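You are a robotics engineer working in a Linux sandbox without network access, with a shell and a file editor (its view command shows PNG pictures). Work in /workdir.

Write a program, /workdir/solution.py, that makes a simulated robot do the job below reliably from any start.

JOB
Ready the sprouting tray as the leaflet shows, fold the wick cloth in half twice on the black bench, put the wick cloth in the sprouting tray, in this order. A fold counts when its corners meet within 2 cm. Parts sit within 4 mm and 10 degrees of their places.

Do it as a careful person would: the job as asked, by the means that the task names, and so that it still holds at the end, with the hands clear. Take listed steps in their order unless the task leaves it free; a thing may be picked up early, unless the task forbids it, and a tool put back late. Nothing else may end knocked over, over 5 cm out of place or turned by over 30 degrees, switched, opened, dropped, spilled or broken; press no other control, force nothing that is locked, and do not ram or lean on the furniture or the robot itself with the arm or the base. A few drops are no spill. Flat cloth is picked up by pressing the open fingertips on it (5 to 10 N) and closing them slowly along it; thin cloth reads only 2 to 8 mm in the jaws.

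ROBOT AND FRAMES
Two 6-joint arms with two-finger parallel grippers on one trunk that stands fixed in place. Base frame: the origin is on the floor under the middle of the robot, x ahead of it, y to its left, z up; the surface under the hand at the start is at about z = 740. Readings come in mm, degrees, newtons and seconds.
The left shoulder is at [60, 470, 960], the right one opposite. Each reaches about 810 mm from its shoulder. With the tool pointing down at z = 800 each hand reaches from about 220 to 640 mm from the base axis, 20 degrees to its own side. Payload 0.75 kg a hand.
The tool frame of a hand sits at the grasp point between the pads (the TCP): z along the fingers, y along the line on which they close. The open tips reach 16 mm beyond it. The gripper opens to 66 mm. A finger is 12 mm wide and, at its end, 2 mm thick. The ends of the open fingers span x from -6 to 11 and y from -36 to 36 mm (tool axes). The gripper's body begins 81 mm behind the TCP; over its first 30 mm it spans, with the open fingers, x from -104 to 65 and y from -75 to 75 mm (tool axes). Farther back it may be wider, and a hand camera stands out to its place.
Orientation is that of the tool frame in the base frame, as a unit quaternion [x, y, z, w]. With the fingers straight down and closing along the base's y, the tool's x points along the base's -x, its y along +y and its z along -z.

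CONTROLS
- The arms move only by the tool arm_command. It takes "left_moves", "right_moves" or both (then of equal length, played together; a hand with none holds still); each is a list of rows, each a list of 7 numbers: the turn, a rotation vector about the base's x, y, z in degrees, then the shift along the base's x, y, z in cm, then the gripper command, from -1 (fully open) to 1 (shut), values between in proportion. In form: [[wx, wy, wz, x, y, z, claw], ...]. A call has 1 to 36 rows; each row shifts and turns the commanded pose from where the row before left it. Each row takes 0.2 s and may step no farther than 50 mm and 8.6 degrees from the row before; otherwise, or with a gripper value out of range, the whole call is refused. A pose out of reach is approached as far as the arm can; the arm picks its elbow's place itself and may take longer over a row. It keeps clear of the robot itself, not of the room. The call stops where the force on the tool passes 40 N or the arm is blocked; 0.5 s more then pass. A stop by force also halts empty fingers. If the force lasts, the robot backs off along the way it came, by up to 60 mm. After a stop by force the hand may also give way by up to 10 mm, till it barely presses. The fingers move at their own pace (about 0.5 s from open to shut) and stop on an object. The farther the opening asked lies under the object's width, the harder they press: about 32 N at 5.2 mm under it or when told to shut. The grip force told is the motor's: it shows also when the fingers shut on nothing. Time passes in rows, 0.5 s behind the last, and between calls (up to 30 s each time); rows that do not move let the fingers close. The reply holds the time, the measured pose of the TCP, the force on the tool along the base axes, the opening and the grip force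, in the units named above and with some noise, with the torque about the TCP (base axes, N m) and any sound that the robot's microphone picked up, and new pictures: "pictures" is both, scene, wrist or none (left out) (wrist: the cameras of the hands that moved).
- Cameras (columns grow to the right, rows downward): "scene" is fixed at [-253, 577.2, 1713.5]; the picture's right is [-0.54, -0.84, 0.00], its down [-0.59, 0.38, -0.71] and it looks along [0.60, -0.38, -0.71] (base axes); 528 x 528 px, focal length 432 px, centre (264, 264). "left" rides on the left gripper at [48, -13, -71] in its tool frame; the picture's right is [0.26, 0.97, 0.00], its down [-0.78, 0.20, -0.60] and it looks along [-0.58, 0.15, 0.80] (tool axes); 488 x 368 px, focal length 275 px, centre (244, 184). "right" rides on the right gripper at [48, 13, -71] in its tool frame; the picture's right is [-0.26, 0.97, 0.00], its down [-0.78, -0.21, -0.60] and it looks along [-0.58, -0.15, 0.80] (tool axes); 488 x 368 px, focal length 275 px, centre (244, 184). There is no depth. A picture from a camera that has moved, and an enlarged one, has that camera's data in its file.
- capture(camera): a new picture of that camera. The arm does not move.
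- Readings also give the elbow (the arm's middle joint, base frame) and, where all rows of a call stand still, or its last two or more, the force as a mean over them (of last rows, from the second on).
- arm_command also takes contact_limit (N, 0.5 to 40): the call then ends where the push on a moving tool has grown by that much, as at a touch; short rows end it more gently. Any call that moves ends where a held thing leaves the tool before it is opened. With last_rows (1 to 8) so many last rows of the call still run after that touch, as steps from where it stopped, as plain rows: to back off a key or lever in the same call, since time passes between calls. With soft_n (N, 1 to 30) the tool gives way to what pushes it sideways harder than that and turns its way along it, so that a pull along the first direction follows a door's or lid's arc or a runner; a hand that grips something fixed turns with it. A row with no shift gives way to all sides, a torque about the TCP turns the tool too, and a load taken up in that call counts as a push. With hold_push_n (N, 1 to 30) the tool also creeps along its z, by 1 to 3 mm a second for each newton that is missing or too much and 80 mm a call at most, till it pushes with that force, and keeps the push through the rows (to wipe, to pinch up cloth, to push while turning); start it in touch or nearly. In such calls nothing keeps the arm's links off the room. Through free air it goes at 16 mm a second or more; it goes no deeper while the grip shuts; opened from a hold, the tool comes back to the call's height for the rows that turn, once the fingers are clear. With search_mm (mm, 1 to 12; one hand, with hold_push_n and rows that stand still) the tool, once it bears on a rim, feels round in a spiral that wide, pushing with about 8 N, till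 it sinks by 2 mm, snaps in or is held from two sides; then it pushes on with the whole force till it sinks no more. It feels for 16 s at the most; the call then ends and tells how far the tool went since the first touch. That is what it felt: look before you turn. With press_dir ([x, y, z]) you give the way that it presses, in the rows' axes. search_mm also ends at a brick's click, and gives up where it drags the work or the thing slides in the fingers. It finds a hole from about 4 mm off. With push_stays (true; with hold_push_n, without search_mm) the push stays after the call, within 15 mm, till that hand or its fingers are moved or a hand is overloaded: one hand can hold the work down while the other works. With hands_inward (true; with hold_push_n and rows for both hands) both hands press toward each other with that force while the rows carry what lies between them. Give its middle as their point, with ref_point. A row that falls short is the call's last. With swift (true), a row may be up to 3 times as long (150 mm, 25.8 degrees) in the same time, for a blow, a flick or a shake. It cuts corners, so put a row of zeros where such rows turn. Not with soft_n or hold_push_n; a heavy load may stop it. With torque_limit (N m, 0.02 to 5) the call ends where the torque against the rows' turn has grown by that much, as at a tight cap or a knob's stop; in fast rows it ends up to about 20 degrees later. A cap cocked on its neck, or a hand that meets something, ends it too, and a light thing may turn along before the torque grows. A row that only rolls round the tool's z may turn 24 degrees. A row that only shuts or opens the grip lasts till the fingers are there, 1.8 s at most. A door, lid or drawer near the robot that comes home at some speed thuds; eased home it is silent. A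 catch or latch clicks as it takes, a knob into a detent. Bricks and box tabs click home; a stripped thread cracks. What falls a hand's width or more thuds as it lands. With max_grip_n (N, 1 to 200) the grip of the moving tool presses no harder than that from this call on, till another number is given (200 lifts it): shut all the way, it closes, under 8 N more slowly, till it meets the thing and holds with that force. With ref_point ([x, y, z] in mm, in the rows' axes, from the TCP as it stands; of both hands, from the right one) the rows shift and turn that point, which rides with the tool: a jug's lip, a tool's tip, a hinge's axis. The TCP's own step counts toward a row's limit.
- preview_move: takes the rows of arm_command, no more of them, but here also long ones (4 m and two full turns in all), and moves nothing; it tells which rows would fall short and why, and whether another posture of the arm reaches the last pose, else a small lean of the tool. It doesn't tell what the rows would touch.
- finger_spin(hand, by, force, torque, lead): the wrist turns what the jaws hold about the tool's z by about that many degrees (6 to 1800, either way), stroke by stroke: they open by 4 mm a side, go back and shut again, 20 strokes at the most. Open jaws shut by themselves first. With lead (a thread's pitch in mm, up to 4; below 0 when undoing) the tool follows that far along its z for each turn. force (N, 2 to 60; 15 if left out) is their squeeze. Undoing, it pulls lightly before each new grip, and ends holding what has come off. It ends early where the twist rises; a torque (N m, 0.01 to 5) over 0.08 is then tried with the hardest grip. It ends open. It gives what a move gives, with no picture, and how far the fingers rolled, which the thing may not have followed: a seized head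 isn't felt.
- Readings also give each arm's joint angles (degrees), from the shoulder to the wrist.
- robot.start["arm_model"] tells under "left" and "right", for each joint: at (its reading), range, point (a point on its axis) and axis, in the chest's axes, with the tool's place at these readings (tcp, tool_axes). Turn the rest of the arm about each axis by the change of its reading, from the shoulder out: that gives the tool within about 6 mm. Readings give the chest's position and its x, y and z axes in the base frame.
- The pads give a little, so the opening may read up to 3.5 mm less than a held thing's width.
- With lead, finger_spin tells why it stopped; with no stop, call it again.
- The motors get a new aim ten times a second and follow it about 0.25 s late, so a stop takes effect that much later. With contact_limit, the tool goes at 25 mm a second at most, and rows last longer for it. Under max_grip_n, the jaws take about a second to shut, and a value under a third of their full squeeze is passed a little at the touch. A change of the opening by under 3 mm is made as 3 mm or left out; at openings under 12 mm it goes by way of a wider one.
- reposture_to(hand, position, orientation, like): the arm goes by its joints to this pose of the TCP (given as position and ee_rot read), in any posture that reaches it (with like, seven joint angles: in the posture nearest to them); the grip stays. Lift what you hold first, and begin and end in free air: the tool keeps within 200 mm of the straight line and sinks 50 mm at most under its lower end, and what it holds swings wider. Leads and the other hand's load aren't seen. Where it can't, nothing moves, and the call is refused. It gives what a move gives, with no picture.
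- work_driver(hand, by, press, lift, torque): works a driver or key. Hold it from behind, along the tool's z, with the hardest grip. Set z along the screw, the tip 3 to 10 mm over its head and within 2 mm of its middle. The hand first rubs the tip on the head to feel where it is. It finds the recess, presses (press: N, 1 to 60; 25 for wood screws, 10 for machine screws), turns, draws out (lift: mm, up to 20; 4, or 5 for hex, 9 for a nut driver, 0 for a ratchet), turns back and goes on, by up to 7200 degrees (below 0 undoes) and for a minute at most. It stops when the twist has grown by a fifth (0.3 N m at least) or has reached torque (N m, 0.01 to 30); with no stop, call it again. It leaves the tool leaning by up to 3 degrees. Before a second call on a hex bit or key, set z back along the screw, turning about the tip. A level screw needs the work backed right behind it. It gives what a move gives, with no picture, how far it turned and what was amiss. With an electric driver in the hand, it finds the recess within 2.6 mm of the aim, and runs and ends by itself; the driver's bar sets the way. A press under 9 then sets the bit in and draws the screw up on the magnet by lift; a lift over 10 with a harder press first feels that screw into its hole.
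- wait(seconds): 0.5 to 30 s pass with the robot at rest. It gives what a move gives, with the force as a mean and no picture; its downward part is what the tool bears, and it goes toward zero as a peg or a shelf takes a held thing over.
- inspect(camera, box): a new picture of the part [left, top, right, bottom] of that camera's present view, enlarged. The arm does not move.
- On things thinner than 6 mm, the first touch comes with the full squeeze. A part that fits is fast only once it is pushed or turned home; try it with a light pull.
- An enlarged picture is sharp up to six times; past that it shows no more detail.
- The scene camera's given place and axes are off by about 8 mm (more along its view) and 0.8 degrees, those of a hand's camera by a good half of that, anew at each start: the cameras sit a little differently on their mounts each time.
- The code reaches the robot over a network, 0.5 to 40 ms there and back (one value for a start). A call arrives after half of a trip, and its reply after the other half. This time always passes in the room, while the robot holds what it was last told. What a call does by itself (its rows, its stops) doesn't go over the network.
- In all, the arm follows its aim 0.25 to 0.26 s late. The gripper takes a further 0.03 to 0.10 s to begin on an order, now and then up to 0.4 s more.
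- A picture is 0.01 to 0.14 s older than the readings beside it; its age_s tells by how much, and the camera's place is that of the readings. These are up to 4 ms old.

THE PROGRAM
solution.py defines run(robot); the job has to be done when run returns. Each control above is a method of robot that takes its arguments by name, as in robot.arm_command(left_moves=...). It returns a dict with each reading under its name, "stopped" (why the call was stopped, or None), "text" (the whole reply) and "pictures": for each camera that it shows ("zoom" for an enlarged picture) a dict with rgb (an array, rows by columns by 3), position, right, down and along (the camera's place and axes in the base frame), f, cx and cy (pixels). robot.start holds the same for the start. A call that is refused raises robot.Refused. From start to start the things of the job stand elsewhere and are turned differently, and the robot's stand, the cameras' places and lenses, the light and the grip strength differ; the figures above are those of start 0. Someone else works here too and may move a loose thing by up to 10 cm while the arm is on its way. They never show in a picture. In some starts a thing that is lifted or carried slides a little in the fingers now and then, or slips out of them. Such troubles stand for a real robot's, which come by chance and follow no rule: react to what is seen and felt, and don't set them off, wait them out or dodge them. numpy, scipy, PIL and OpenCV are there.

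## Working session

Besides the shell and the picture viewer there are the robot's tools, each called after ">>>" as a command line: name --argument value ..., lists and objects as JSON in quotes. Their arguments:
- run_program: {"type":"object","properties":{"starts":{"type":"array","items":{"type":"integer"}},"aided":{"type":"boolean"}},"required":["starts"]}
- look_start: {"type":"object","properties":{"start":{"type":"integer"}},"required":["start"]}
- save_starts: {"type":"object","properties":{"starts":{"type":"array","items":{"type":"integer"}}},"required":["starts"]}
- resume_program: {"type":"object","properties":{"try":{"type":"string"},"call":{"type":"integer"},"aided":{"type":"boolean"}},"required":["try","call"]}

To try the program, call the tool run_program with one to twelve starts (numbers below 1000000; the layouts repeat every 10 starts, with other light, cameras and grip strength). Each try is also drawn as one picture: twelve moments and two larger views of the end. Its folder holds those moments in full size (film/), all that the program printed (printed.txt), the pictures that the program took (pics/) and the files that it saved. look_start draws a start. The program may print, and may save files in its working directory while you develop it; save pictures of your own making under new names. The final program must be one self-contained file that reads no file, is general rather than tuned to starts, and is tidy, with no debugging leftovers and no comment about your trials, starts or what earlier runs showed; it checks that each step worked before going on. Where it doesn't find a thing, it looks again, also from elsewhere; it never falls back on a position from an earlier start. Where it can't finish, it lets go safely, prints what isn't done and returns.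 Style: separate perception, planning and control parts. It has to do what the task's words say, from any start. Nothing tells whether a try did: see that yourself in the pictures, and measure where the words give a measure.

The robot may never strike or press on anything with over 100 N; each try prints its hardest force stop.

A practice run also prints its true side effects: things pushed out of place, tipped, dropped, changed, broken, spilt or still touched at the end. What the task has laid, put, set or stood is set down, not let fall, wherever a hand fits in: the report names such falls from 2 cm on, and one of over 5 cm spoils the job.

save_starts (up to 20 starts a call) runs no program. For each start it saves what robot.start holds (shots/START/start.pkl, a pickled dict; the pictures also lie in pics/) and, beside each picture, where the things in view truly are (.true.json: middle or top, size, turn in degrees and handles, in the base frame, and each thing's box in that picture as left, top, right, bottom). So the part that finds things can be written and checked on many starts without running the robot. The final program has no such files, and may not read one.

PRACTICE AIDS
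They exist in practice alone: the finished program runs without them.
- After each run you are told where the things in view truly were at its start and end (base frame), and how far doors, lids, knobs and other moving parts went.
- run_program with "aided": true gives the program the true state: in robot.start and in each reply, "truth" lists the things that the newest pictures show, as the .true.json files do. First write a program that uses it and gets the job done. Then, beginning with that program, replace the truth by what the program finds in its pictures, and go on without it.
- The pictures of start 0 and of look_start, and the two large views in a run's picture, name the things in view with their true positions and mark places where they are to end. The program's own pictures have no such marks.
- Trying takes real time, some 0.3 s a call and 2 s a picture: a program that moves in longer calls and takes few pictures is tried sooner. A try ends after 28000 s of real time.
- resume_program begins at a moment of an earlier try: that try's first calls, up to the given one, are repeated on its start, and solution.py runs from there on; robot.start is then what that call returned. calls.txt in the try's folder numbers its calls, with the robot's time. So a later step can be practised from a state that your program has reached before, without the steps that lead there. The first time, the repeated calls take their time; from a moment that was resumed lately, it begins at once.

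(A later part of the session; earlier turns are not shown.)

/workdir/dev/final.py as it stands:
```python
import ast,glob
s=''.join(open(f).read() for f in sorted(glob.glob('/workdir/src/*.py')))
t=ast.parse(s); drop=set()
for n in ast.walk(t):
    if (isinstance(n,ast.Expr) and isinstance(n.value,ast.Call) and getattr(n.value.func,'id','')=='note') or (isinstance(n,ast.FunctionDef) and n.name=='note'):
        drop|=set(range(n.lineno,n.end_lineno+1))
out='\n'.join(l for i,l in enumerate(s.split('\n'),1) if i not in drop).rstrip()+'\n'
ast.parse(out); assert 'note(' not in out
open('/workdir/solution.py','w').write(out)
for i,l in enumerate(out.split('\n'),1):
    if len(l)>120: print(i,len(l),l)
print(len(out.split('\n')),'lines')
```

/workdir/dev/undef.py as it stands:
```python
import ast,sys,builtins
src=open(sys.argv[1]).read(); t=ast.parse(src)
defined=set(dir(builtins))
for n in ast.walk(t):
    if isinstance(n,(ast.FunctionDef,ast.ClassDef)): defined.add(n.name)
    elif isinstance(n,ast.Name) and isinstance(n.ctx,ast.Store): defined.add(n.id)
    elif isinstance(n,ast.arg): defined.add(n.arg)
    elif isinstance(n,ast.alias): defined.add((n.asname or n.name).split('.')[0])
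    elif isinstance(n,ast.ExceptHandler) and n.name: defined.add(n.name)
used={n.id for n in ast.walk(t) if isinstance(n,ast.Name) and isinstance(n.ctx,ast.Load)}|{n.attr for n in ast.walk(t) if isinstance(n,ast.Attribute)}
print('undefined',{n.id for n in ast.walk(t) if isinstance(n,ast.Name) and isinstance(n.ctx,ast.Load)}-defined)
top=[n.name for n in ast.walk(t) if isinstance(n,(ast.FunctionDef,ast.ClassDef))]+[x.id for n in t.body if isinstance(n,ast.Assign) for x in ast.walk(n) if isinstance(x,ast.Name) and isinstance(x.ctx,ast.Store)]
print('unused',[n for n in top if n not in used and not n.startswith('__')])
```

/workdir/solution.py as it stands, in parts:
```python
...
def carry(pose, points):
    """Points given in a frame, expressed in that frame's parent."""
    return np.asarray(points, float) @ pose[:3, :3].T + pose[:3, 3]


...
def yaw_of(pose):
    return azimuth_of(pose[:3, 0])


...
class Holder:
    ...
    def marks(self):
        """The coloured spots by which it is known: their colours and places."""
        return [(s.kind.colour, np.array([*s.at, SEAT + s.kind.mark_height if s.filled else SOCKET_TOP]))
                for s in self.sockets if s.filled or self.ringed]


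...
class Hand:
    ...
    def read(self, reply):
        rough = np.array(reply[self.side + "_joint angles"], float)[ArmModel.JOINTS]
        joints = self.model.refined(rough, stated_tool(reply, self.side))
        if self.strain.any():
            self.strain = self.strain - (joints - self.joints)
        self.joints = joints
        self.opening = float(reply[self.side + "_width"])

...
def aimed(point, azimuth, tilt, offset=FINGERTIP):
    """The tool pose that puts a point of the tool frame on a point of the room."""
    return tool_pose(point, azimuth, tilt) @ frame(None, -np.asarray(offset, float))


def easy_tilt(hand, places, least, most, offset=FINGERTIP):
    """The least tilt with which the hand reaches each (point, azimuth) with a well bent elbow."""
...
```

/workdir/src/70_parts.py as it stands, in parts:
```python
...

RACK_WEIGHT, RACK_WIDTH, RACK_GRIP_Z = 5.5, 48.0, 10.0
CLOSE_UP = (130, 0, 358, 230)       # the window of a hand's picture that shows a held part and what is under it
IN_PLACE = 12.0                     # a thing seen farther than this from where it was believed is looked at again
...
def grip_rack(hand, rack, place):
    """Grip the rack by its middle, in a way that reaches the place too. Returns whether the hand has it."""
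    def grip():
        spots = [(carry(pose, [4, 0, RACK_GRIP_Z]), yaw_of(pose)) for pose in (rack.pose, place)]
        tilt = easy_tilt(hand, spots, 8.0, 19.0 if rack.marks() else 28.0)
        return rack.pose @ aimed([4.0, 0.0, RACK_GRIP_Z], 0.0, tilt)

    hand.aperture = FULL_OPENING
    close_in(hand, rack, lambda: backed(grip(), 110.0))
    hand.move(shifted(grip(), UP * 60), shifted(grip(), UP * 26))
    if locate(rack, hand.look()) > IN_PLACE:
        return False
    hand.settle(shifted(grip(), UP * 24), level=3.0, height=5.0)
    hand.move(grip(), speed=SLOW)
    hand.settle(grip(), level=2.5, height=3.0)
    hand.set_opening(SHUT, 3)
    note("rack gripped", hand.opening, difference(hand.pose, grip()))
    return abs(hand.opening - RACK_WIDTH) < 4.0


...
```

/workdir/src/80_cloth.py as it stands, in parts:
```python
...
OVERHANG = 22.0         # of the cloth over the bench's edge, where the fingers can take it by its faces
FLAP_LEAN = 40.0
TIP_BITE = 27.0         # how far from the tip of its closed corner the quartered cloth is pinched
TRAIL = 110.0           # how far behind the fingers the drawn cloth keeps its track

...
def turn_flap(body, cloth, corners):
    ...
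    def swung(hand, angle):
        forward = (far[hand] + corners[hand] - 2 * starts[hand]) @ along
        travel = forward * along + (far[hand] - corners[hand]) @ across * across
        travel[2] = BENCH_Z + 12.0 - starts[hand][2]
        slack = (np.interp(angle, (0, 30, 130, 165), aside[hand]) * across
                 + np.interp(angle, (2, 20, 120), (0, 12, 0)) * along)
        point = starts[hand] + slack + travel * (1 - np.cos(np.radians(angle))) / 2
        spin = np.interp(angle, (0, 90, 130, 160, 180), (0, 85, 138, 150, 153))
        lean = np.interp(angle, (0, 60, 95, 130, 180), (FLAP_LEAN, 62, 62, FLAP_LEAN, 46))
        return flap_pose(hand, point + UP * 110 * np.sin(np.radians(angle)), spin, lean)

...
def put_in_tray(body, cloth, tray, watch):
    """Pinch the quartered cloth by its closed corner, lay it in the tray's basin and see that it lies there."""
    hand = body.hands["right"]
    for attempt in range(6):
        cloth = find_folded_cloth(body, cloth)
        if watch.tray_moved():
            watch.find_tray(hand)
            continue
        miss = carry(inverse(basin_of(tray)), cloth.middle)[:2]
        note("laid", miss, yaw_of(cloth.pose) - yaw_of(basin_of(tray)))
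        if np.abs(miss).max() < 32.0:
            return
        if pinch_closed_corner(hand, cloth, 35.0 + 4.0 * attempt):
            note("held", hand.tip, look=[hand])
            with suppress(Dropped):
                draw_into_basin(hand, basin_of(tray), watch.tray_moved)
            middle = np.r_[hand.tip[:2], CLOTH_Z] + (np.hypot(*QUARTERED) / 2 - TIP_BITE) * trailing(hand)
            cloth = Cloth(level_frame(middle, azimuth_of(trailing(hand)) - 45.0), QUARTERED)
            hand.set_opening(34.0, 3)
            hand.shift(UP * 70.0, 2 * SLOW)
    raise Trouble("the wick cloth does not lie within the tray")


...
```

View /workdir/view/a.png

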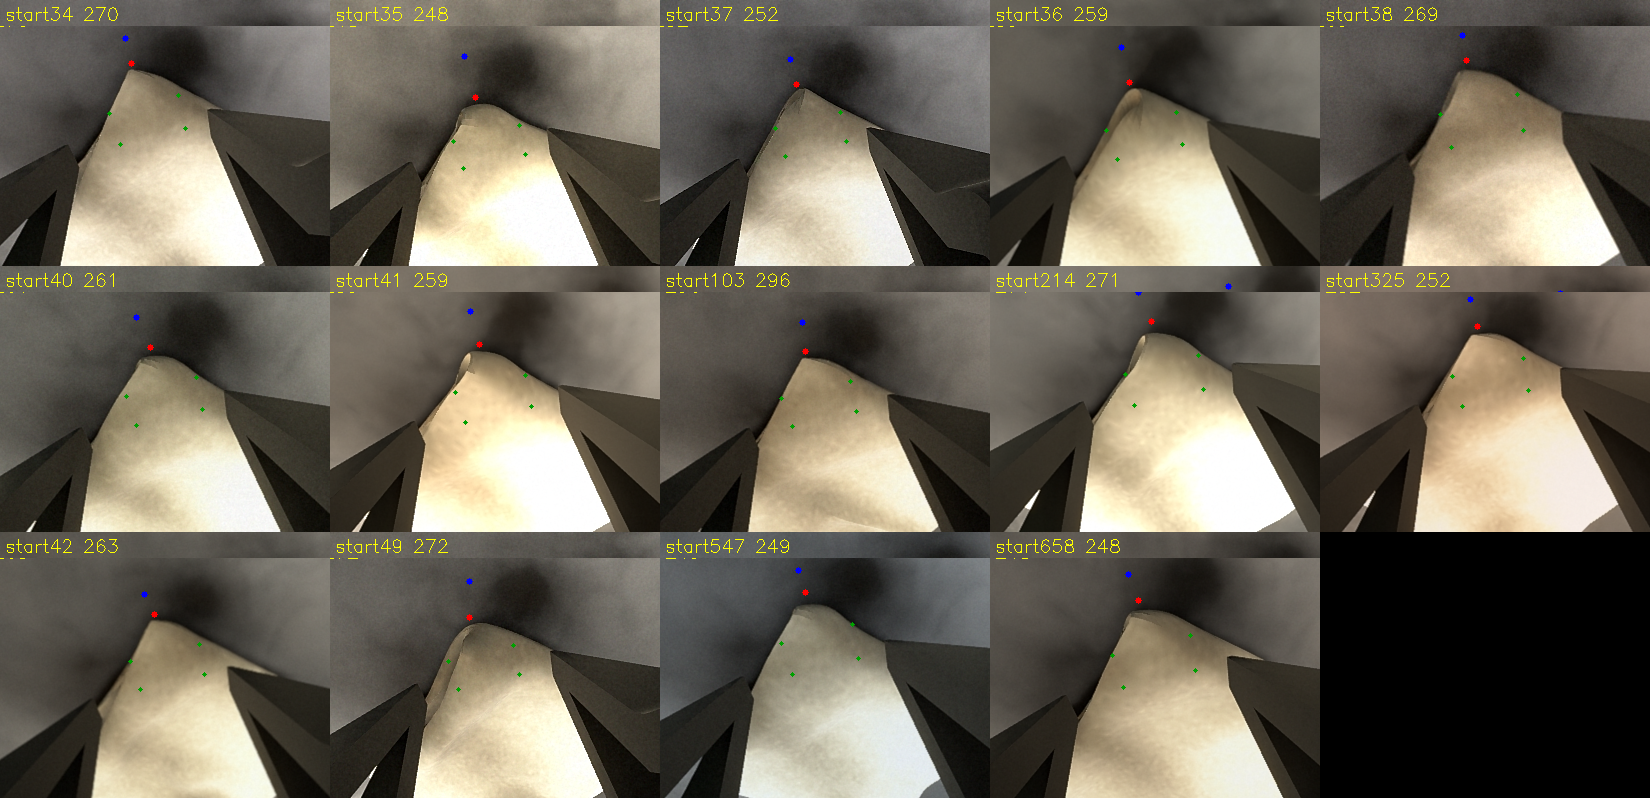

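```bash
cd /workdir; python3 dev/shift.py 120 | tail -70; for d in runs/12[6-9]* runs/13[0-6]*; do echo $d; awk '/== put/{p=1} p' $d/notes.txt 2>/dev/null | grep -E "down|pinched|gate|held|PUT|corner" | grep -v TRUE | cut -c1-170 | head -12; done | tail -90
```

```text
   gate    yaw   81 along [-3.  1.  5. -3.] across [ 6. -1. -1. -4.] z [3. 1. 1. 2.] spread 11
   gate    yaw   89 along [-8.  5.  6. -3.] across [ 9. -1. -3. -5.] z [6. 5. 5. 7.] spread 18
124_start18
   folded  yaw   23 along [-2.  1.  5. -4.] across [ 3.  1. -1. -3.] z [4. 1. 1. 3.] spread 9
   held    yaw   11 along [-2.  1.  5. -3.] across [ 2.  1.  1. -4.] z [4. 1. 1. 3.] spread 9
   gate    yaw   37 along [-2.  0.  4. -3.] across [ 3.  1. -0. -3.] z [3. 1. 1. 3.] spread 8
   gate    yaw   66 along [-2.  0.  5. -3.] across [ 4. -0. -0. -4.] z [3. 1. 1. 3.] spread 8
   gate    yaw   73 along [-4.  1.  5. -2.] across [ 4.  0. -0. -5.] z [3. 1. 1. 3.] spread 10
   gate    yaw   82 along [-8.  3.  7. -2.] across [ 9. -1. -2. -6.] z [6. 5. 5. 7.] spread 18
125_start18
   folded  yaw   23 along [-2.  1.  5. -4.] across [ 3.  1. -1. -3.] z [4. 1. 1. 3.] spread 9
   held    yaw   10 along [-3.  0.  5. -3.] across [ 3.  0.  0. -3.] z [4. 1. 1. 3.] spread 9
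   gate    yaw   57 along [-6.  3.  8. -6.] across [ 2.  2.  1. -5.] z [4. 1. 1. 3.] spread 15
   folded  yaw   92 along [-22.  19.  19. -17.] across [17. -8. -9. -0.] z [5. 8. 9. 7.] spread 48
126_start18
   folded  yaw   23 along [-2.  1.  5. -4.] across [ 3.  1. -1. -3.] z [4. 1. 1. 3.] spread 9
   held    yaw    2 along [-3.  0.  5. -2.] across [ 2.  0.  1. -3.] z [4. 1. 1. 3.] spread 9
   gate    yaw   68 along [-4.  1.  5. -2.] across [ 5. -0. -0. -4.] z [3. 1. 1. 3.] spread 10
   folded  yaw  105 along [-6.  4.  7. -5.] across [10. -2. -3. -5.] z [6. 5. 5. 7.] spread 19
127_start18
   folded  yaw   23 along [-2.  1.  5. -4.] across [ 3.  1. -1. -3.] z [4. 1. 1. 3.] spread 9
   held    yaw    9 along [-4.  1.  6. -3.] across [ 3.  1.  0. -4.] z [3. 1. 1. 3.] spread 10
   gate    yaw   71 along [-6.  3.  7. -4.] across [ 5.  0. -0. -5.] z [3. 1. 1. 3.] spread 15
   folded  yaw  101 along [-10.   8.   8.  -7.] across [10. -1. -3. -6.] z [6. 5. 5. 7.] spread 22
128_start18
   folded  yaw   23 along [-2.  1.  5. -4.] across [ 3.  1. -1. -3.] z [4. 1. 1. 3.] spread 9
   held    yaw   10 along [-5.  3.  6. -5.] across [ 2.  2.  1. -4.] z [4. 1. 1. 3.] spread 12
   gate    yaw   70 along [-5.  3.  7. -6.] across [ 2.  1.  1. -4.] z [3. 1. 1. 3.] spread 14
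   folded  yaw   98 along [-11.   9.  11.  -9.] across [ 9. -1. -3. -5.] z [6. 5. 5. 7.] spread 25
129_start18
   folded  yaw   23 along [-2.  1.  5. -4.] across [ 3.  1. -1. -3.] z [4. 1. 1. 3.] spread 9
   held    yaw    7 along [-2. -0.  5. -3.] across [ 3.  1. -0. -3.] z [3. 1. 1. 3.] spread 8
   folded  yaw   70 along [-3.  2.  5. -4.] across [ 6. -0. -1. -5.] z [3. 1. 1. 3.] spread 11
   held    yaw   55 along [-7.  2.  7. -2.] across [ 6. -0. -0. -6.] z [3. 1. 1. 3.] spread 15
   folded  yaw   98 along [-12.  10.  10.  -8.] across [12. -2. -3. -7.] z [5. 5. 5. 7.] spread 27
131_start32
   folded  yaw    6 along [ 2. -5. -0.  3.] across [ 4. -1. -1. -2.] z [21.  1.  2. 10.] spread 9
   held    yaw  -10 along [-4. -3.  3.  3.] across [ 7. -4. -3.  1.] z [14.  1.  2.  4.] spread 12
   gate    yaw  104 along [-8.  3.  7. -1.] across [11. -6. -5. -1.] z [12.  1.  1.  4.] spread 22
   folded  yaw   89 along [-11.   6.   8.  -3.] across [15. -8. -7.  0.] z [14.  5.  6.  7.] spread 29
132_start32
   folded  yaw    6 along [ 2. -5. -0.  3.] across [ 4. -1. -1. -2.] z [21.  1.  2. 10.] spread 9
   held    yaw    5 along [ 3. -8. -2.  6.] across [ 6. -3. -3. -1.] z [12.  1.  2.  2.] spread 14
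   gate    yaw   60 along [ 6. -9. -3.  6.] across [ 4. -1. -1. -3.] z [5. 1. 2. 1.] spread 16
   gate    yaw   16 along [-2. -1.  1.  2.] across [ 7. -2. -2. -3.] z [9. 5. 6. 7.] spread 11
   folded  yaw   23 along [-2. -1.  1.  2.] across [ 8. -2. -2. -4.] z [9. 5. 6. 7.] spread 12
133_start32
   folded  yaw    6 along [ 2. -5. -0.  3.] across [ 4. -1. -1. -2.] z [21.  1.  2. 10.] spread 9
   held    yaw    5 along [ 4. -8. -2.  5.] across [ 6. -2. -2. -2.] z [7. 1. 2. 1.] spread 14
   gate    yaw   62 along [ 5. -8. -3.  6.] across [ 8. -3. -4. -1.] z [1. 0. 1. 2.] spread 17
   gate    yaw   16 along [-2. -3.  2.  4.] across [11. -5. -5. -1.] z [26.  5.  6.  8.] spread 16
   folded  yaw   18 along [-1. -4.  1.  4.] across [11. -5. -5. -0.] z [24.  5.  6.  9.] spread 16
134_start32
   folded  yaw    6 along [ 2. -5. -0.  3.] across [ 4. -1. -1. -2.] z [21.  1.  2. 10.] spread 9
   held    yaw   17 along [  7. -12.  -2.   7.] across [ 4. -1. -1. -2.] z [8. 1. 1. 1.] spread 20
   gate    yaw   63 along [  7. -14.  -2.   9.] across [ 4.  1. -1. -3.] z [1. 1. 1. 1.] spread 24
   gate    yaw   24 along [  8. -18.  -2.  11.] across [ 5. -4.  2. -3.] z [6. 4. 5. 5.] spread 29
   folded  yaw   31 along [  8. -18.  -1.  11.] across [ 5. -2.  2. -5.] z [6. 4. 5. 5.] spread 29
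135_start32
   folded  yaw    6 along [ 2. -5. -0.  3.] across [ 4. -1. -1. -2.] z [21.  1.  2. 10.] spread 9
   held    yaw    2 along [ 1. -6. -0.  6.] across [ 5. -2. -1. -2.] z [12.  1.  2.  2.] spread 12
   gate    yaw   60 along [ 1. -7. -1.  6.] across [ 3.  0.  0. -4.] z [16.  1.  2.  1.] spread 13
   gate    yaw   16 along [-3.  1.  0.  2.] across [ 3.  2.  0. -5.] z [11.  8.  9.  8.] spread 10
   folded  yaw   21 along [-3.  1.  0.  2.] across [ 3.  2. -0. -5.] z [11.  8.  9.  8.] spread 9
136_start32
   folded  yaw    6 along [ 2. -5. -0.  3.] across [ 4. -1. -1. -2.] z [21.  1.  2. 10.] spread 9
   held    yaw    4 along [ 4. -8. -2.  5.] across [ 6. -2. -2. -2.] z [10.  1.  2.  2.] spread 14
   gate    yaw   63 along [ 4. -8. -2.  6.] across [ 3.  1.  1. -5.] z [7. 1. 2. 1.] spread 15
   gate    yaw   17 along [-9.  3.  3.  4.] across [ 4.  2.  2. -7.] z [14. 19. 20. 11.] spread 17
   folded  yaw   25 along [-10.   4.   3.   2.] across [ 5.  1.  1. -7.] z [13. 18. 20. 11.] spread 17
runs/126_start18
[237 339s] down [ 0.5 -0.9  0.2]
[239 343s] pinched (array([ 1.9, -0.8, -1.5]), 11.0)
[240 343s] held [413.4 -66.1 742. ]
[244 352s] gate [ 410.9 -245.8  808.4] 11.00
runs/127_start18
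[235 337s] down [-0.1 -0.8  0.8]
[237 340s] pinched (array([ 1.1, -2.2, -0. ]), 7.1)
[238 340s] held [414.6 -91.3 743.5]
[242 349s] gate [ 409.3 -245.3  806.5] 5.20
runs/128_start18
[236 338s] down [ 0.3 -0.4  0.7]
[238 341s] pinched (array([-0.7, -0.3, -1.7]), 2.5)
[239 341s] held [427.6 -83.5 741.8]
[243 350s] gate [ 410.1 -244.9  807.7] 2.80
runs/129_start18
[235 337s] down [-1.1 -0.7 -0.2]
[237 341s] pinched (array([ 0.6, -1.2, -1.6]), 10.8)
[238 341s] held [418.1 -84.6 741.9]
[241 350s]    stop: stopped in row 29 (right hand): the held thing left the tool; the commanded pose is now the measured one
[250 361s] down [ 0.8  0.3 -0.1]
[252 370s] pinched (array([ 1.2, -0.4, -1.6]), 7.5)
[253 370s] held [ 405.1 -246.9  741.9]
runs/130_start32
runs/131_start32
[134 204s] down [1.6 0.2 0.8]
[136 212s] pinched (array([ 1.4, -1. , -1.8]), 6.7)
[137 212s] held [415.  -44.  741.7]
[142 227s] gate [ 517.  -243.3  802.4] 2.30
runs/132_start32
[132 199s]   corner [ 410.8 -110.1  741.5] [ 414.  -105.9  741.5]
[135 204s] down [2.7 0.8 2.3]
[137 212s] pinched (array([-1.8,  3.6, -1.3]), 2.4)
[138 212s] held [433.8 -81.4 742.2]
[142 221s] gate [ 528.1 -243.9  805. ] 1.90
[145 226s] gate [ 438.1 -455.6  758.3] 2.00
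runs/133_start32
[132 199s]   corner [ 410.8 -110.1  741.5] [ 413.7 -104.9  741.5]
[134 203s] down [ 1.7 -0.8 -0.1]
[136 212s] pinched (array([-3.8,  1.9, -1.2]), 6.9)
[137 212s] held [426.4 -86.9 742.3]
[141 222s] gate [ 529.  -240.2  806.7] 3.10
[144 227s] gate [ 437.7 -454.8  757.5] 3.10
runs/134_start32
[132 199s]   corner [ 410.8 -110.1  741.5] [ 414.  -106.7  741.5]
[134 203s] down [ 0.6 -0.3 -0.3]
[136 207s] pinched (array([-3.3,  1.1, -1.5]), 3.5)
[137 207s] held [436.4 -80.5 742. ]
[141 216s] gate [ 528.3 -244.3  804.5] 3.10
[144 221s] gate [ 437.8 -453.8  757.8] 3.10
runs/135_start32
[132 199s]   corner [ 410.8 -110.1  741.5] [ 413.9 -105.7  741.5]
[134 203s] down [0.8 0.2 1. ]
[136 210s] pinched (array([-3.1,  1.4, -1.3]), 4.6)
[137 210s] held [430.1 -85.5 742.2]
[141 220s] gate [ 527.  -243.5  804.1] 1.60
[144 226s] gate [ 440.1 -454.8  760. ] 1.60
runs/136_start32
[132 199s]   corner [ 410.8 -110.1  741.5] [ 413.6 -107.   741.5]
[135 203s] down [ 0.2 -0.5  2. ]
[137 211s] pinched (array([-1.5, -1.1, -1.3]), 2.4)
[138 211s] held [438.  -83.1 742.2]
[142 220s] gate [ 528.5 -240.7  809.4] 1.90
[145 226s] gate [ 439.7 -454.4  754.3] 2.00
```

```bash
cd /workdir; python3 - <<'E'
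def sub(f,a,b):
    s=open(f).read(); assert s.count(a)==1,(f,a,s.count(a)); open(f,'w').write(s.replace(a,b))
f='src/70_parts.py'
sub(f,'RACK_WEIGHT, RACK_WIDTH, RACK_GRIP_Z = 5.5, 48.0, 10.0\n','RACK_WEIGHT, RACK_WIDTH = 5.5, 48.0\n')
sub(f,'''    """Grip the rack by its middle, in a way that reaches the place too. Returns whether the hand has it."""
    def grip():
        spots = [(carry(pose, [4, 0, RACK_GRIP_Z]), yaw_of(pose)) for pose in (rack.pose, place)]
        tilt = easy_tilt(hand, spots, 8.0, 19.0 if rack.marks() else 28.0)
        return rack.pose @ aimed([4.0, 0.0, RACK_GRIP_Z], 0.0, tilt)
''','''    """Grip the rack by its middle, in a way that reaches the place too. Returns whether the hand has it.

    The empty rack is gripped higher up, so that the fingertips do not catch the cloth on which it stands.
    """
    point, most_tilt = ([4.0, 0.0, 10.0], 19.0) if rack.marks() else ([2.0, 0.0, 15.0], 28.0)

    def grip():
        spots = [(carry(pose, point), yaw_of(pose)) for pose in (rack.pose, place)]
        return rack.pose @ aimed(point, 0.0, easy_tilt(hand, spots, 8.0, most_tilt))
''')
f='src/80_cloth.py'
sub(f,'TIP_BITE = 27.0 ','TIP_BITE = 25.0 ')
sub(f,'FLAP_LEAN = 40.0\n','FLAP_LEAN = 40.0\nFLAP_LEAD = 4.0         # by which the flap is laid long, since it creeps back as the cloth is drawn into the tray\n')
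sub(f,'2 * starts[hand]) @ along\n','2 * starts[hand]) @ along + FLAP_LEAD\n')
sub(f,'35.0 + 4.0 * attempt','40.0 + 3.0 * attempt')
E
python3 dev/final.py; python3 dev/undef.py solution.py; awk 'length>120' solution.py; python3 -m py_compile solution.py; diff dev/final_v4.py solution.py; cp solution.py dev/final_v5.py
```

```text
2192 lines
undefined set()
unused ['run']
1237c1237
< RACK_WEIGHT, RACK_WIDTH, RACK_GRIP_Z = 5.5, 48.0, 10.0
---
> RACK_WEIGHT, RACK_WIDTH = 5.5, 48.0
1332c1332,1337
<     """Grip the rack by its middle, in a way that reaches the place too. Returns whether the hand has it."""
---
>     """Grip the rack by its middle, in a way that reaches the place too. Returns whether the hand has it.
> 
>     The empty rack is gripped higher up, so that the fingertips do not catch the cloth on which it stands.
>     """
>     point, most_tilt = ([4.0, 0.0, 10.0], 19.0) if rack.marks() else ([2.0, 0.0, 15.0], 28.0)
> 
1334,1336c1339,1340
<         spots = [(carry(pose, [4, 0, RACK_GRIP_Z]), yaw_of(pose)) for pose in (rack.pose, place)]
<         tilt = easy_tilt(hand, spots, 8.0, 19.0 if rack.marks() else 28.0)
<         return rack.pose @ aimed([4.0, 0.0, RACK_GRIP_Z], 0.0, tilt)
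---
>         spots = [(carry(pose, point), yaw_of(pose)) for pose in (rack.pose, place)]
>         return rack.pose @ aimed(point, 0.0, easy_tilt(hand, spots, 8.0, most_tilt))
1571c1575,1576
< TIP_BITE = 27.0         # how far from the tip of its closed corner the quartered cloth is pinched
---
> FLAP_LEAD = 4.0         # by which the flap is laid long, since it creeps back as the cloth is drawn into the tray
> TIP_BITE = 25.0         # how far from the tip of its closed corner the quartered cloth is pinched
1928c1933
<         forward = (far[hand] + corners[hand] - 2 * starts[hand]) @ along
---
>         forward = (far[hand] + corners[hand] - 2 * starts[hand]) @ along + FLAP_LEAD
2037c2042
<         if pinch_closed_corner(hand, cloth, 35.0 + 4.0 * attempt):
---
>         if pinch_closed_corner(hand, cloth, 40.0 + 3.0 * attempt):
```

>>> run_program --starts '[760,871,982,1093,1204,1315,1426,1537,1648,1759]'

```text
start 760: the program ran to its end; ended at 389 s after 251 calls; force stops 0; side effects: none; picture: runs/142_start760/film.png
truly, at the start (base frame, mm): sprouting tray middle [499.0, -375.0, 753.0], turned -83.0 degrees; drip feeder middle [655.0, 222.0, 789.0], turned -88.0 degrees; dial thermometer middle [463.0, 215.0, 769.0], turned -88.0 degrees; name stake middle [559.0, 219.0, 774.0], turned -88.0 degrees; moisture meter middle [511.0, 217.0, 769.0], turned -88.0 degrees; drip feeder middle [607.0, 220.0, 789.0], turned -88.0 degrees; wick cloth middle [486.0, -56.0, 740.0], its own corners [[325.0, 97.0, 741.0], [333.0, -206.0, 741.0], [637.0, -203.0, 741.0], [629.0, 99.0, 741.0]], 100% lying open; black bench top [615.0, -95.0, 740.0], turned -90.0 degrees; sprouting tray top [477.0, -378.0, 744.0], turned -83.0 degrees
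truly, at the end (base frame, mm): sprouting tray middle [501.0, -372.0, 753.0], turned -84.0 degrees; drip feeder middle [600.0, -268.0, 789.0], turned -82.0 degrees; dial thermometer middle [605.0, -314.0, 769.0], turned -83.0 degrees; name stake middle [610.0, -359.0, 774.0], turned -82.0 degrees; moisture meter middle [615.0, -405.0, 769.0], turned -87.0 degrees; drip feeder middle [620.0, -451.0, 789.0], turned -85.0 degrees; wick cloth middle [468.0, -380.0, 751.0], its own corners [[498.0, -277.0, 746.0], [489.0, -293.0, 745.0], [496.0, -289.0, 745.0], [503.0, -284.0, 746.0]], 25% lying open; black bench top [615.0, -95.0, 740.0], turned -90.0 degrees; sprouting tray top [479.0, -374.0, 744.0], turned -84.0 degrees; socket block middle [558.0, 219.0, 753.0], turned -88.0 degrees

start 871: the program ran to its end; ended at 432 s after 270 calls; force stops 0; side effects: none; picture: runs/142_start871/film.png
truly, at the start (base frame, mm): sprouting tray middle [538.0, -418.0, 753.0], turned -73.0 degrees; drip feeder middle [731.0, 249.0, 789.0], turned -91.0 degrees; dial thermometer middle [540.0, 253.0, 769.0], turned -91.0 degrees; name stake middle [635.0, 251.0, 774.0], turned -91.0 degrees; moisture meter middle [588.0, 252.0, 769.0], turned -91.0 degrees; drip feeder middle [683.0, 250.0, 789.0], turned -91.0 degrees; wick cloth middle [486.0, -56.0, 740.0], its own corners [[325.0, 97.0, 741.0], [333.0, -205.0, 741.0], [637.0, -203.0, 741.0], [629.0, 100.0, 741.0]], 100% lying open; black bench top [615.0, -95.0, 740.0], turned -90.0 degrees; sprouting tray top [518.0, -424.0, 744.0], turned -73.0 degrees
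truly, at the end (base frame, mm): sprouting tray middle [539.0, -416.0, 753.0], turned -73.0 degrees; drip feeder middle [617.0, -296.0, 789.0], turned -72.0 degrees; dial thermometer middle [630.0, -339.0, 769.0], turned -72.0 degrees; name stake middle [644.0, -383.0, 774.0], turned -74.0 degrees; moisture meter middle [657.0, -427.0, 769.0], turned -74.0 degrees; drip feeder middle [671.0, -471.0, 789.0], turned -74.0 degrees; wick cloth middle [519.0, -426.0, 748.0], its own corners [[516.0, -328.0, 746.0], [516.0, -319.0, 746.0], [524.0, -324.0, 746.0], [523.0, -331.0, 747.0]], 27% lying open; sprouting tray top [518.0, -422.0, 744.0], turned -73.0 degrees; socket block middle [634.0, 250.0, 753.0], turned -91.0 degrees

start 982: the program ran to its end; ended at 387 s after 248 calls; force stops 0; side effects: none; picture: runs/142_start982/film.png
truly, at the start (base frame, mm): sprouting tray middle [506.0, -405.0, 753.0], turned -101.0 degrees; drip feeder middle [607.0, 220.0, 789.0], turned -91.0 degrees; dial thermometer middle [415.0, 224.0, 769.0], turned -91.0 degrees; name stake middle [511.0, 222.0, 774.0], turned -91.0 degrees; moisture meter middle [463.0, 223.0, 769.0], turned -91.0 degrees; drip feeder middle [559.0, 221.0, 789.0], turned -91.0 degrees; wick cloth middle [486.0, -56.0, 740.0], its own corners [[325.0, 97.0, 741.0], [333.0, -205.0, 741.0], [637.0, -203.0, 741.0], [629.0, 100.0, 741.0]], 100% lying open; black bench top [615.0, -95.0, 740.0], turned -90.0 degrees; sprouting tray top [485.0, -401.0, 744.0], turned -101.0 degrees; socket block middle [511.0, 222.0, 753.0], turned -91.0 degrees
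truly, at the end (base frame, mm): sprouting tray middle [505.0, -406.0, 753.0], turned -101.0 degrees; drip feeder middle [630.0, -335.0, 789.0], turned -100.0 degrees; dial thermometer middle [621.0, -381.0, 769.0], turned -101.0 degrees; name stake middle [613.0, -425.0, 774.0], turned -99.0 degrees; moisture meter middle [604.0, -471.0, 769.0], turned -100.0 degrees; drip feeder middle [596.0, -516.0, 789.0], turned -100.0 degrees; wick cloth middle [474.0, -400.0, 749.0], its own corners [[516.0, -309.0, 747.0], [514.0, -313.0, 745.0], [520.0, -310.0, 746.0], [518.0, -314.0, 747.0]], 25% lying open; sprouting tray top [484.0, -402.0, 744.0], turned -101.0 degrees; socket block middle [510.0, 224.0, 753.0], turned -91.0 degrees; leaflet middle [778.0, -296.0, 873.0], turned -90.0 degrees

start 1093: the program ran to its end; ended at 386 s after 249 calls; force stops 0; side effects: none; picture: runs/142_start1093/film.png
truly, at the start (base frame, mm): sprouting tray middle [488.0, -394.0, 753.0], turned -87.0 degrees; drip feeder middle [664.0, 218.0, 789.0], turned -105.0 degrees; dial thermometer middle [479.0, 269.0, 769.0], turned -105.0 degrees; name stake middle [571.0, 244.0, 774.0], turned -105.0 degrees; moisture meter middle [525.0, 256.0, 769.0], turned -105.0 degrees; drip feeder middle [618.0, 231.0, 789.0], turned -105.0 degrees; wick cloth middle [486.0, -56.0, 740.0], its own corners [[325.0, 97.0, 741.0], [333.0, -206.0, 741.0], [637.0, -203.0, 741.0], [629.0, 99.0, 741.0]], 100% lying open; sprouting tray top [466.0, -395.0, 744.0], turned -87.0 degrees
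truly, at the end (base frame, mm): sprouting tray middle [487.0, -393.0, 753.0], turned -87.0 degrees; drip feeder middle [592.0, -295.0, 789.0], turned -86.0 degrees; dial thermometer middle [595.0, -341.0, 769.0], turned -87.0 degrees; name stake middle [597.0, -387.0, 774.0], turned -87.0 degrees; moisture meter middle [599.0, -433.0, 769.0], turned -86.0 degrees; drip feeder middle [602.0, -478.0, 789.0], turned -87.0 degrees; wick cloth middle [468.0, -401.0, 749.0], its own corners [[494.0, -306.0, 747.0], [497.0, -304.0, 745.0], [502.0, -306.0, 746.0], [505.0, -309.0, 747.0]], 27% lying open; black bench top [615.0, -95.0, 740.0], turned -90.0 degrees; sprouting tray top [465.0, -394.0, 744.0], turned -87.0 degrees; socket block middle [571.0, 243.0, 753.0], turned -105.0 degrees

start 1204: the program ran to its end; ended at 428 s after 266 calls; force stops 0; side effects: none; picture: runs/142_start1204/film.png
truly, at the start (base frame, mm): sprouting tray middle [512.0, -419.0, 753.0], turned -91.0 degrees; drip feeder middle [620.0, 221.0, 789.0], turned -95.0 degrees; dial thermometer middle [429.0, 238.0, 769.0], turned -95.0 degrees; name stake middle [524.0, 230.0, 774.0], turned -95.0 degrees; moisture meter middle [476.0, 234.0, 769.0], turned -95.0 degrees; drip feeder middle [572.0, 226.0, 789.0], turned -95.0 degrees; wick cloth middle [486.0, -56.0, 740.0], its own corners [[325.0, 97.0, 741.0], [333.0, -205.0, 741.0], [637.0, -203.0, 741.0], [629.0, 100.0, 741.0]], 100% lying open; black bench top [615.0, -95.0, 740.0], turned -90.0 degrees; sprouting tray top [491.0, -419.0, 744.0], turned -91.0 degrees; socket block middle [524.0, 230.0, 753.0], turned -95.0 degrees; leaflet middle [790.0, -206.0, 873.0], turned -99.0 degrees
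truly, at the end (base frame, mm): sprouting tray middle [513.0, -415.0, 753.0], turned -92.0 degrees; drip feeder middle [627.0, -328.0, 789.0], turned -90.0 degrees; dial thermometer middle [625.0, -373.0, 769.0], turned -93.0 degrees; name stake middle [623.0, -419.0, 774.0], turned -92.0 degrees; moisture meter middle [621.0, -465.0, 769.0], turned -93.0 degrees; drip feeder middle [620.0, -511.0, 789.0], turned -91.0 degrees; wick cloth middle [487.0, -423.0, 749.0], its own corners [[512.0, -328.0, 747.0], [514.0, -327.0, 745.0], [517.0, -329.0, 745.0], [520.0, -330.0, 746.0]], 26% lying open; sprouting tray top [492.0, -415.0, 744.0], turned -92.0 degrees; socket block middle [524.0, 231.0, 753.0], turned -95.0 degrees

start 1315: the program ran to its end; ended at 408 s after 243 calls; force stops 0; side effects: none; picture: runs/142_start1315/film.png
truly, at the start (base frame, mm): sprouting tray middle [539.0, -443.0, 753.0], turned -70.0 degrees; drip feeder middle [694.0, 289.0, 789.0], turned -73.0 degrees; dial thermometer middle [510.0, 231.0, 769.0], turned -73.0 degrees; name stake middle [602.0, 260.0, 774.0], turned -73.0 degrees; moisture meter middle [556.0, 245.0, 769.0], turned -73.0 degrees; drip feeder middle [648.0, 274.0, 789.0], turned -73.0 degrees; wick cloth middle [486.0, -56.0, 740.0], its own corners [[325.0, 97.0, 741.0], [333.0, -206.0, 741.0], [637.0, -203.0, 741.0], [629.0, 99.0, 741.0]], 100% lying open; black bench top [615.0, -95.0, 740.0], turned -90.0 degrees; sprouting tray top [519.0, -451.0, 744.0], turned -70.0 degrees
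truly, at the end (base frame, mm): sprouting tray middle [540.0, -444.0, 753.0], turned -70.0 degrees; drip feeder middle [611.0, -319.0, 789.0], turned -70.0 degrees; dial thermometer middle [627.0, -362.0, 769.0], turned -70.0 degrees; name stake middle [642.0, -405.0, 774.0], turned -69.0 degrees; moisture meter middle [659.0, -448.0, 769.0], turned -72.0 degrees; drip feeder middle [675.0, -492.0, 789.0], turned -72.0 degrees; wick cloth middle [520.0, -456.0, 749.0], its own corners [[518.0, -360.0, 748.0], [518.0, -351.0, 745.0], [524.0, -357.0, 746.0], [521.0, -360.0, 747.0]], 27% lying open; black bench top [615.0, -95.0, 740.0], turned -90.0 degrees; sprouting tray top [519.0, -451.0, 744.0], turned -70.0 degrees; socket block middle [602.0, 257.0, 753.0], turned -72.0 degrees

start 1426: the program ran to its end; ended at 122 s after 65 calls; force stops 0; side effects: none; picture: runs/142_start1426/film.png
truly, at the start (base frame, mm): sprouting tray middle [531.0, -383.0, 753.0], turned -79.0 degrees; drip feeder middle [660.0, 251.0, 789.0], turned -82.0 degrees; dial thermometer middle [470.0, 225.0, 769.0], turned -82.0 degrees; name stake middle [565.0, 238.0, 774.0], turned -82.0 degrees; moisture meter middle [518.0, 232.0, 769.0], turned -82.0 degrees; drip feeder middle [613.0, 244.0, 789.0], turned -82.0 degrees; wick cloth middle [486.0, -6.0, 740.0], its own corners [[325.0, 147.0, 741.0], [333.0, -156.0, 741.0], [637.0, -153.0, 741.0], [629.0, 149.0, 741.0]], 100% lying open; black bench top [615.0, -45.0, 740.0], turned -90.0 degrees; sprouting tray top [510.0, -387.0, 744.0], turned -79.0 degrees
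truly, at the end (base frame, mm): sprouting tray middle [531.0, -383.0, 753.0], turned -79.0 degrees; drip feeder middle [494.0, -20.0, 790.0], turned -89.0 degrees; dial thermometer middle [302.0, -24.0, 770.0], turned -89.0 degrees; name stake middle [398.0, -22.0, 775.0], turned -89.0 degrees; moisture meter middle [350.0, -23.0, 770.0], turned -89.0 degrees; drip feeder middle [533.0, -373.0, 760.0], turned -82.0 degrees; wick cloth middle [485.0, -6.0, 740.0], its own corners [[325.0, 147.0, 741.0], [333.0, -155.0, 741.0], [637.0, -153.0, 741.0], [629.0, 149.0, 741.0]], 100% lying open; black bench top [615.0, -45.0, 740.0], turned -90.0 degrees; sprouting tray top [510.0, -387.0, 744.0], turned -79.0 degrees; leaflet middle [829.0, -192.0, 873.0], turned -96.0 degrees; socket block middle [398.0, -22.0, 754.0], turned -89.0 degrees
Stopped: the sprouting tray could not be kept in view.
Not done: seat the right drip feeder; seat the left drip feeder; seat the dial thermometer; seat the moisture meter; seat the name stake; make room for folding; fold the wick cloth once; fold the wick cloth again; put the wick cloth in the tray; put the socket block back.

start 1537: the program ran to its end; ended at 420 s after 266 calls; force stops 0; side effects: none; picture: runs/142_start1537/film.png
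truly, at the start (base frame, mm): sprouting tray middle [566.0, -389.0, 753.0], turned -85.0 degrees; drip feeder middle [697.0, 267.0, 789.0], turned -87.0 degrees; dial thermometer middle [506.0, 256.0, 769.0], turned -87.0 degrees; name stake middle [602.0, 262.0, 774.0], turned -87.0 degrees; moisture meter middle [554.0, 259.0, 769.0], turned -87.0 degrees; drip feeder middle [650.0, 264.0, 789.0], turned -87.0 degrees; wick cloth middle [486.0, -56.0, 740.0], its own corners [[325.0, 97.0, 741.0], [333.0, -206.0, 741.0], [637.0, -203.0, 741.0], [629.0, 99.0, 741.0]], 100% lying open; black bench top [615.0, -95.0, 740.0], turned -90.0 degrees; sprouting tray top [544.0, -391.0, 744.0], turned -85.0 degrees
truly, at the end (base frame, mm): sprouting tray middle [565.0, -388.0, 753.0], turned -84.0 degrees; drip feeder middle [665.0, -285.0, 789.0], turned -82.0 degrees; dial thermometer middle [670.0, -331.0, 769.0], turned -88.0 degrees; name stake middle [675.0, -376.0, 774.0], turned -83.0 degrees; moisture meter middle [680.0, -422.0, 769.0], turned -86.0 degrees; drip feeder middle [685.0, -468.0, 789.0], turned -85.0 degrees; wick cloth middle [536.0, -399.0, 749.0], its own corners [[552.0, -302.0, 749.0], [554.0, -301.0, 745.0], [555.0, -302.0, 746.0], [555.0, -299.0, 748.0]], 26% lying open; black bench top [615.0, -95.0, 740.0], turned -90.0 degrees; sprouting tray top [544.0, -391.0, 744.0], turned -84.0 degrees; socket block middle [601.0, 263.0, 753.0], turned -86.0 degrees

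start 1648: the program ran to its end; ended at 411 s after 254 calls; force stops 0; side effects: none; picture: runs/142_start1648/film.png
truly, at the start (base frame, mm): sprouting tray middle [460.0, -405.0, 753.0], turned -78.0 degrees; drip feeder middle [722.0, 267.0, 789.0], turned -78.0 degrees; dial thermometer middle [534.0, 227.0, 769.0], turned -78.0 degrees; name stake middle [628.0, 247.0, 774.0], turned -78.0 degrees; moisture meter middle [581.0, 237.0, 769.0], turned -78.0 degrees; drip feeder middle [675.0, 257.0, 789.0], turned -78.0 degrees; wick cloth middle [486.0, -56.0, 740.0], its own corners [[325.0, 97.0, 741.0], [333.0, -206.0, 741.0], [637.0, -203.0, 741.0], [629.0, 99.0, 741.0]], 100% lying open; sprouting tray top [439.0, -410.0, 744.0], turned -78.0 degrees; leaflet middle [765.0, -194.0, 873.0], turned -92.0 degrees
truly, at the end (base frame, mm): sprouting tray middle [462.0, -399.0, 753.0], turned -78.0 degrees; drip feeder middle [551.0, -286.0, 789.0], turned -77.0 degrees; dial thermometer middle [560.0, -332.0, 769.0], turned -76.0 degrees; name stake middle [570.0, -376.0, 774.0], turned -77.0 degrees; moisture meter middle [579.0, -421.0, 769.0], turned -78.0 degrees; drip feeder middle [588.0, -466.0, 789.0], turned -73.0 degrees; wick cloth middle [438.0, -407.0, 748.0], its own corners [[460.0, -305.0, 745.0], [448.0, -309.0, 745.0], [453.0, -311.0, 745.0], [460.0, -308.0, 745.0]], 26% lying open; black bench top [615.0, -95.0, 740.0], turned -90.0 degrees; sprouting tray top [441.0, -403.0, 744.0], turned -78.0 degrees; socket block middle [628.0, 247.0, 753.0], turned -77.0 degrees

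start 1759: the program ran to its end; ended at 392 s after 253 calls; force stops 0; side effects: none; picture: runs/142_start1759/film.png
truly, at the start (base frame, mm): sprouting tray middle [493.0, -405.0, 753.0], turned -69.0 degrees; drip feeder middle [708.0, 203.0, 789.0], turned -105.0 degrees; name stake middle [615.0, 228.0, 774.0], turned -105.0 degrees; moisture meter middle [569.0, 240.0, 769.0], turned -105.0 degrees; drip feeder middle [661.0, 216.0, 789.0], turned -105.0 degrees; wick cloth middle [486.0, -56.0, 740.0], its own corners [[325.0, 97.0, 741.0], [333.0, -206.0, 741.0], [637.0, -203.0, 741.0], [629.0, 99.0, 741.0]], 100% lying open; black bench top [615.0, -95.0, 740.0], turned -90.0 degrees; sprouting tray top [473.0, -413.0, 744.0], turned -69.0 degrees; leaflet middle [774.0, -319.0, 873.0], turned -91.0 degrees
truly, at the end (base frame, mm): sprouting tray middle [492.0, -405.0, 753.0], turned -70.0 degrees; drip feeder middle [563.0, -280.0, 789.0], turned -69.0 degrees; dial thermometer middle [579.0, -323.0, 769.0], turned -71.0 degrees; name stake middle [595.0, -366.0, 774.0], turned -69.0 degrees; moisture meter middle [611.0, -409.0, 769.0], turned -69.0 degrees; drip feeder middle [627.0, -452.0, 789.0], turned -84.0 degrees; wick cloth middle [471.0, -424.0, 748.0], its own corners [[465.0, -319.0, 745.0], [478.0, -324.0, 745.0], [483.0, -326.0, 745.0], [477.0, -328.0, 747.0]], 27% lying open; black bench top [615.0, -95.0, 740.0], turned -90.0 degrees; sprouting tray top [472.0, -412.0, 744.0], turned -70.0 degrees; socket block middle [617.0, 229.0, 753.0], turned -105.0 degrees; leaflet middle [774.0, -319.0, 873.0], turned -91.0 degrees
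```

```bash
cd /workdir; cmp solution.py dev/final_v5.py && echo same; cat runs/142_start1426/printed.txt; cat runs/142_start1426/calls.txt | tail -34; ls runs/142_start1426/pics | grep png | tail -24
```

```text
same
Stopped: the sprouting tray could not be kept in view.
Not done: seat the right drip feeder; seat the left drip feeder; seat the dial thermometer; seat the moisture meter; seat the name stake; make room for folding; fold the wick cloth once; fold the wick cloth again; put the wick cloth in the tray; put the socket block back.
32 53.4 s arm_command
33 53.4 s capture
34 57.5 s arm_command
35 61.3 s arm_command
36 61.3 s capture
37 72.9 s arm_command
38 72.9 s capture
39 74.3 s arm_command
40 74.3 s inspect
41 77.4 s arm_command
42 78.2 s arm_command
43 80.0 s arm_command
44 82.2 s arm_command
45 82.2 s inspect
46 87.7 s arm_command
47 87.8 s capture
48 90.8 s arm_command
49 90.9 s capture
50 93.3 s arm_command
51 93.3 s capture
52 96.8 s arm_command
53 96.8 s capture
54 99.2 s arm_command
55 99.2 s capture
56 102.4 s arm_command
57 102.4 s capture
58 104.8 s arm_command
59 104.8 s capture
60 107.8 s arm_command
61 107.8 s capture
62 117.8 s arm_command
63 119.3 s arm_command
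64 120.5 s arm_command
65 122.2 s arm_command
008_right.png
011_left.png
012_right.png
015_left.png
016_right.png
019_left.png
020_right.png
022_left.png
023_right.png
026_left.png
029_left.png
041_left.png
045_right.png
048_right.png
050_zoom.png
056_zoom.png
059_right.png
061_right.png
064_right.png
066_right.png
069_right.png
071_right.png
074_right.png
076_right.png
```

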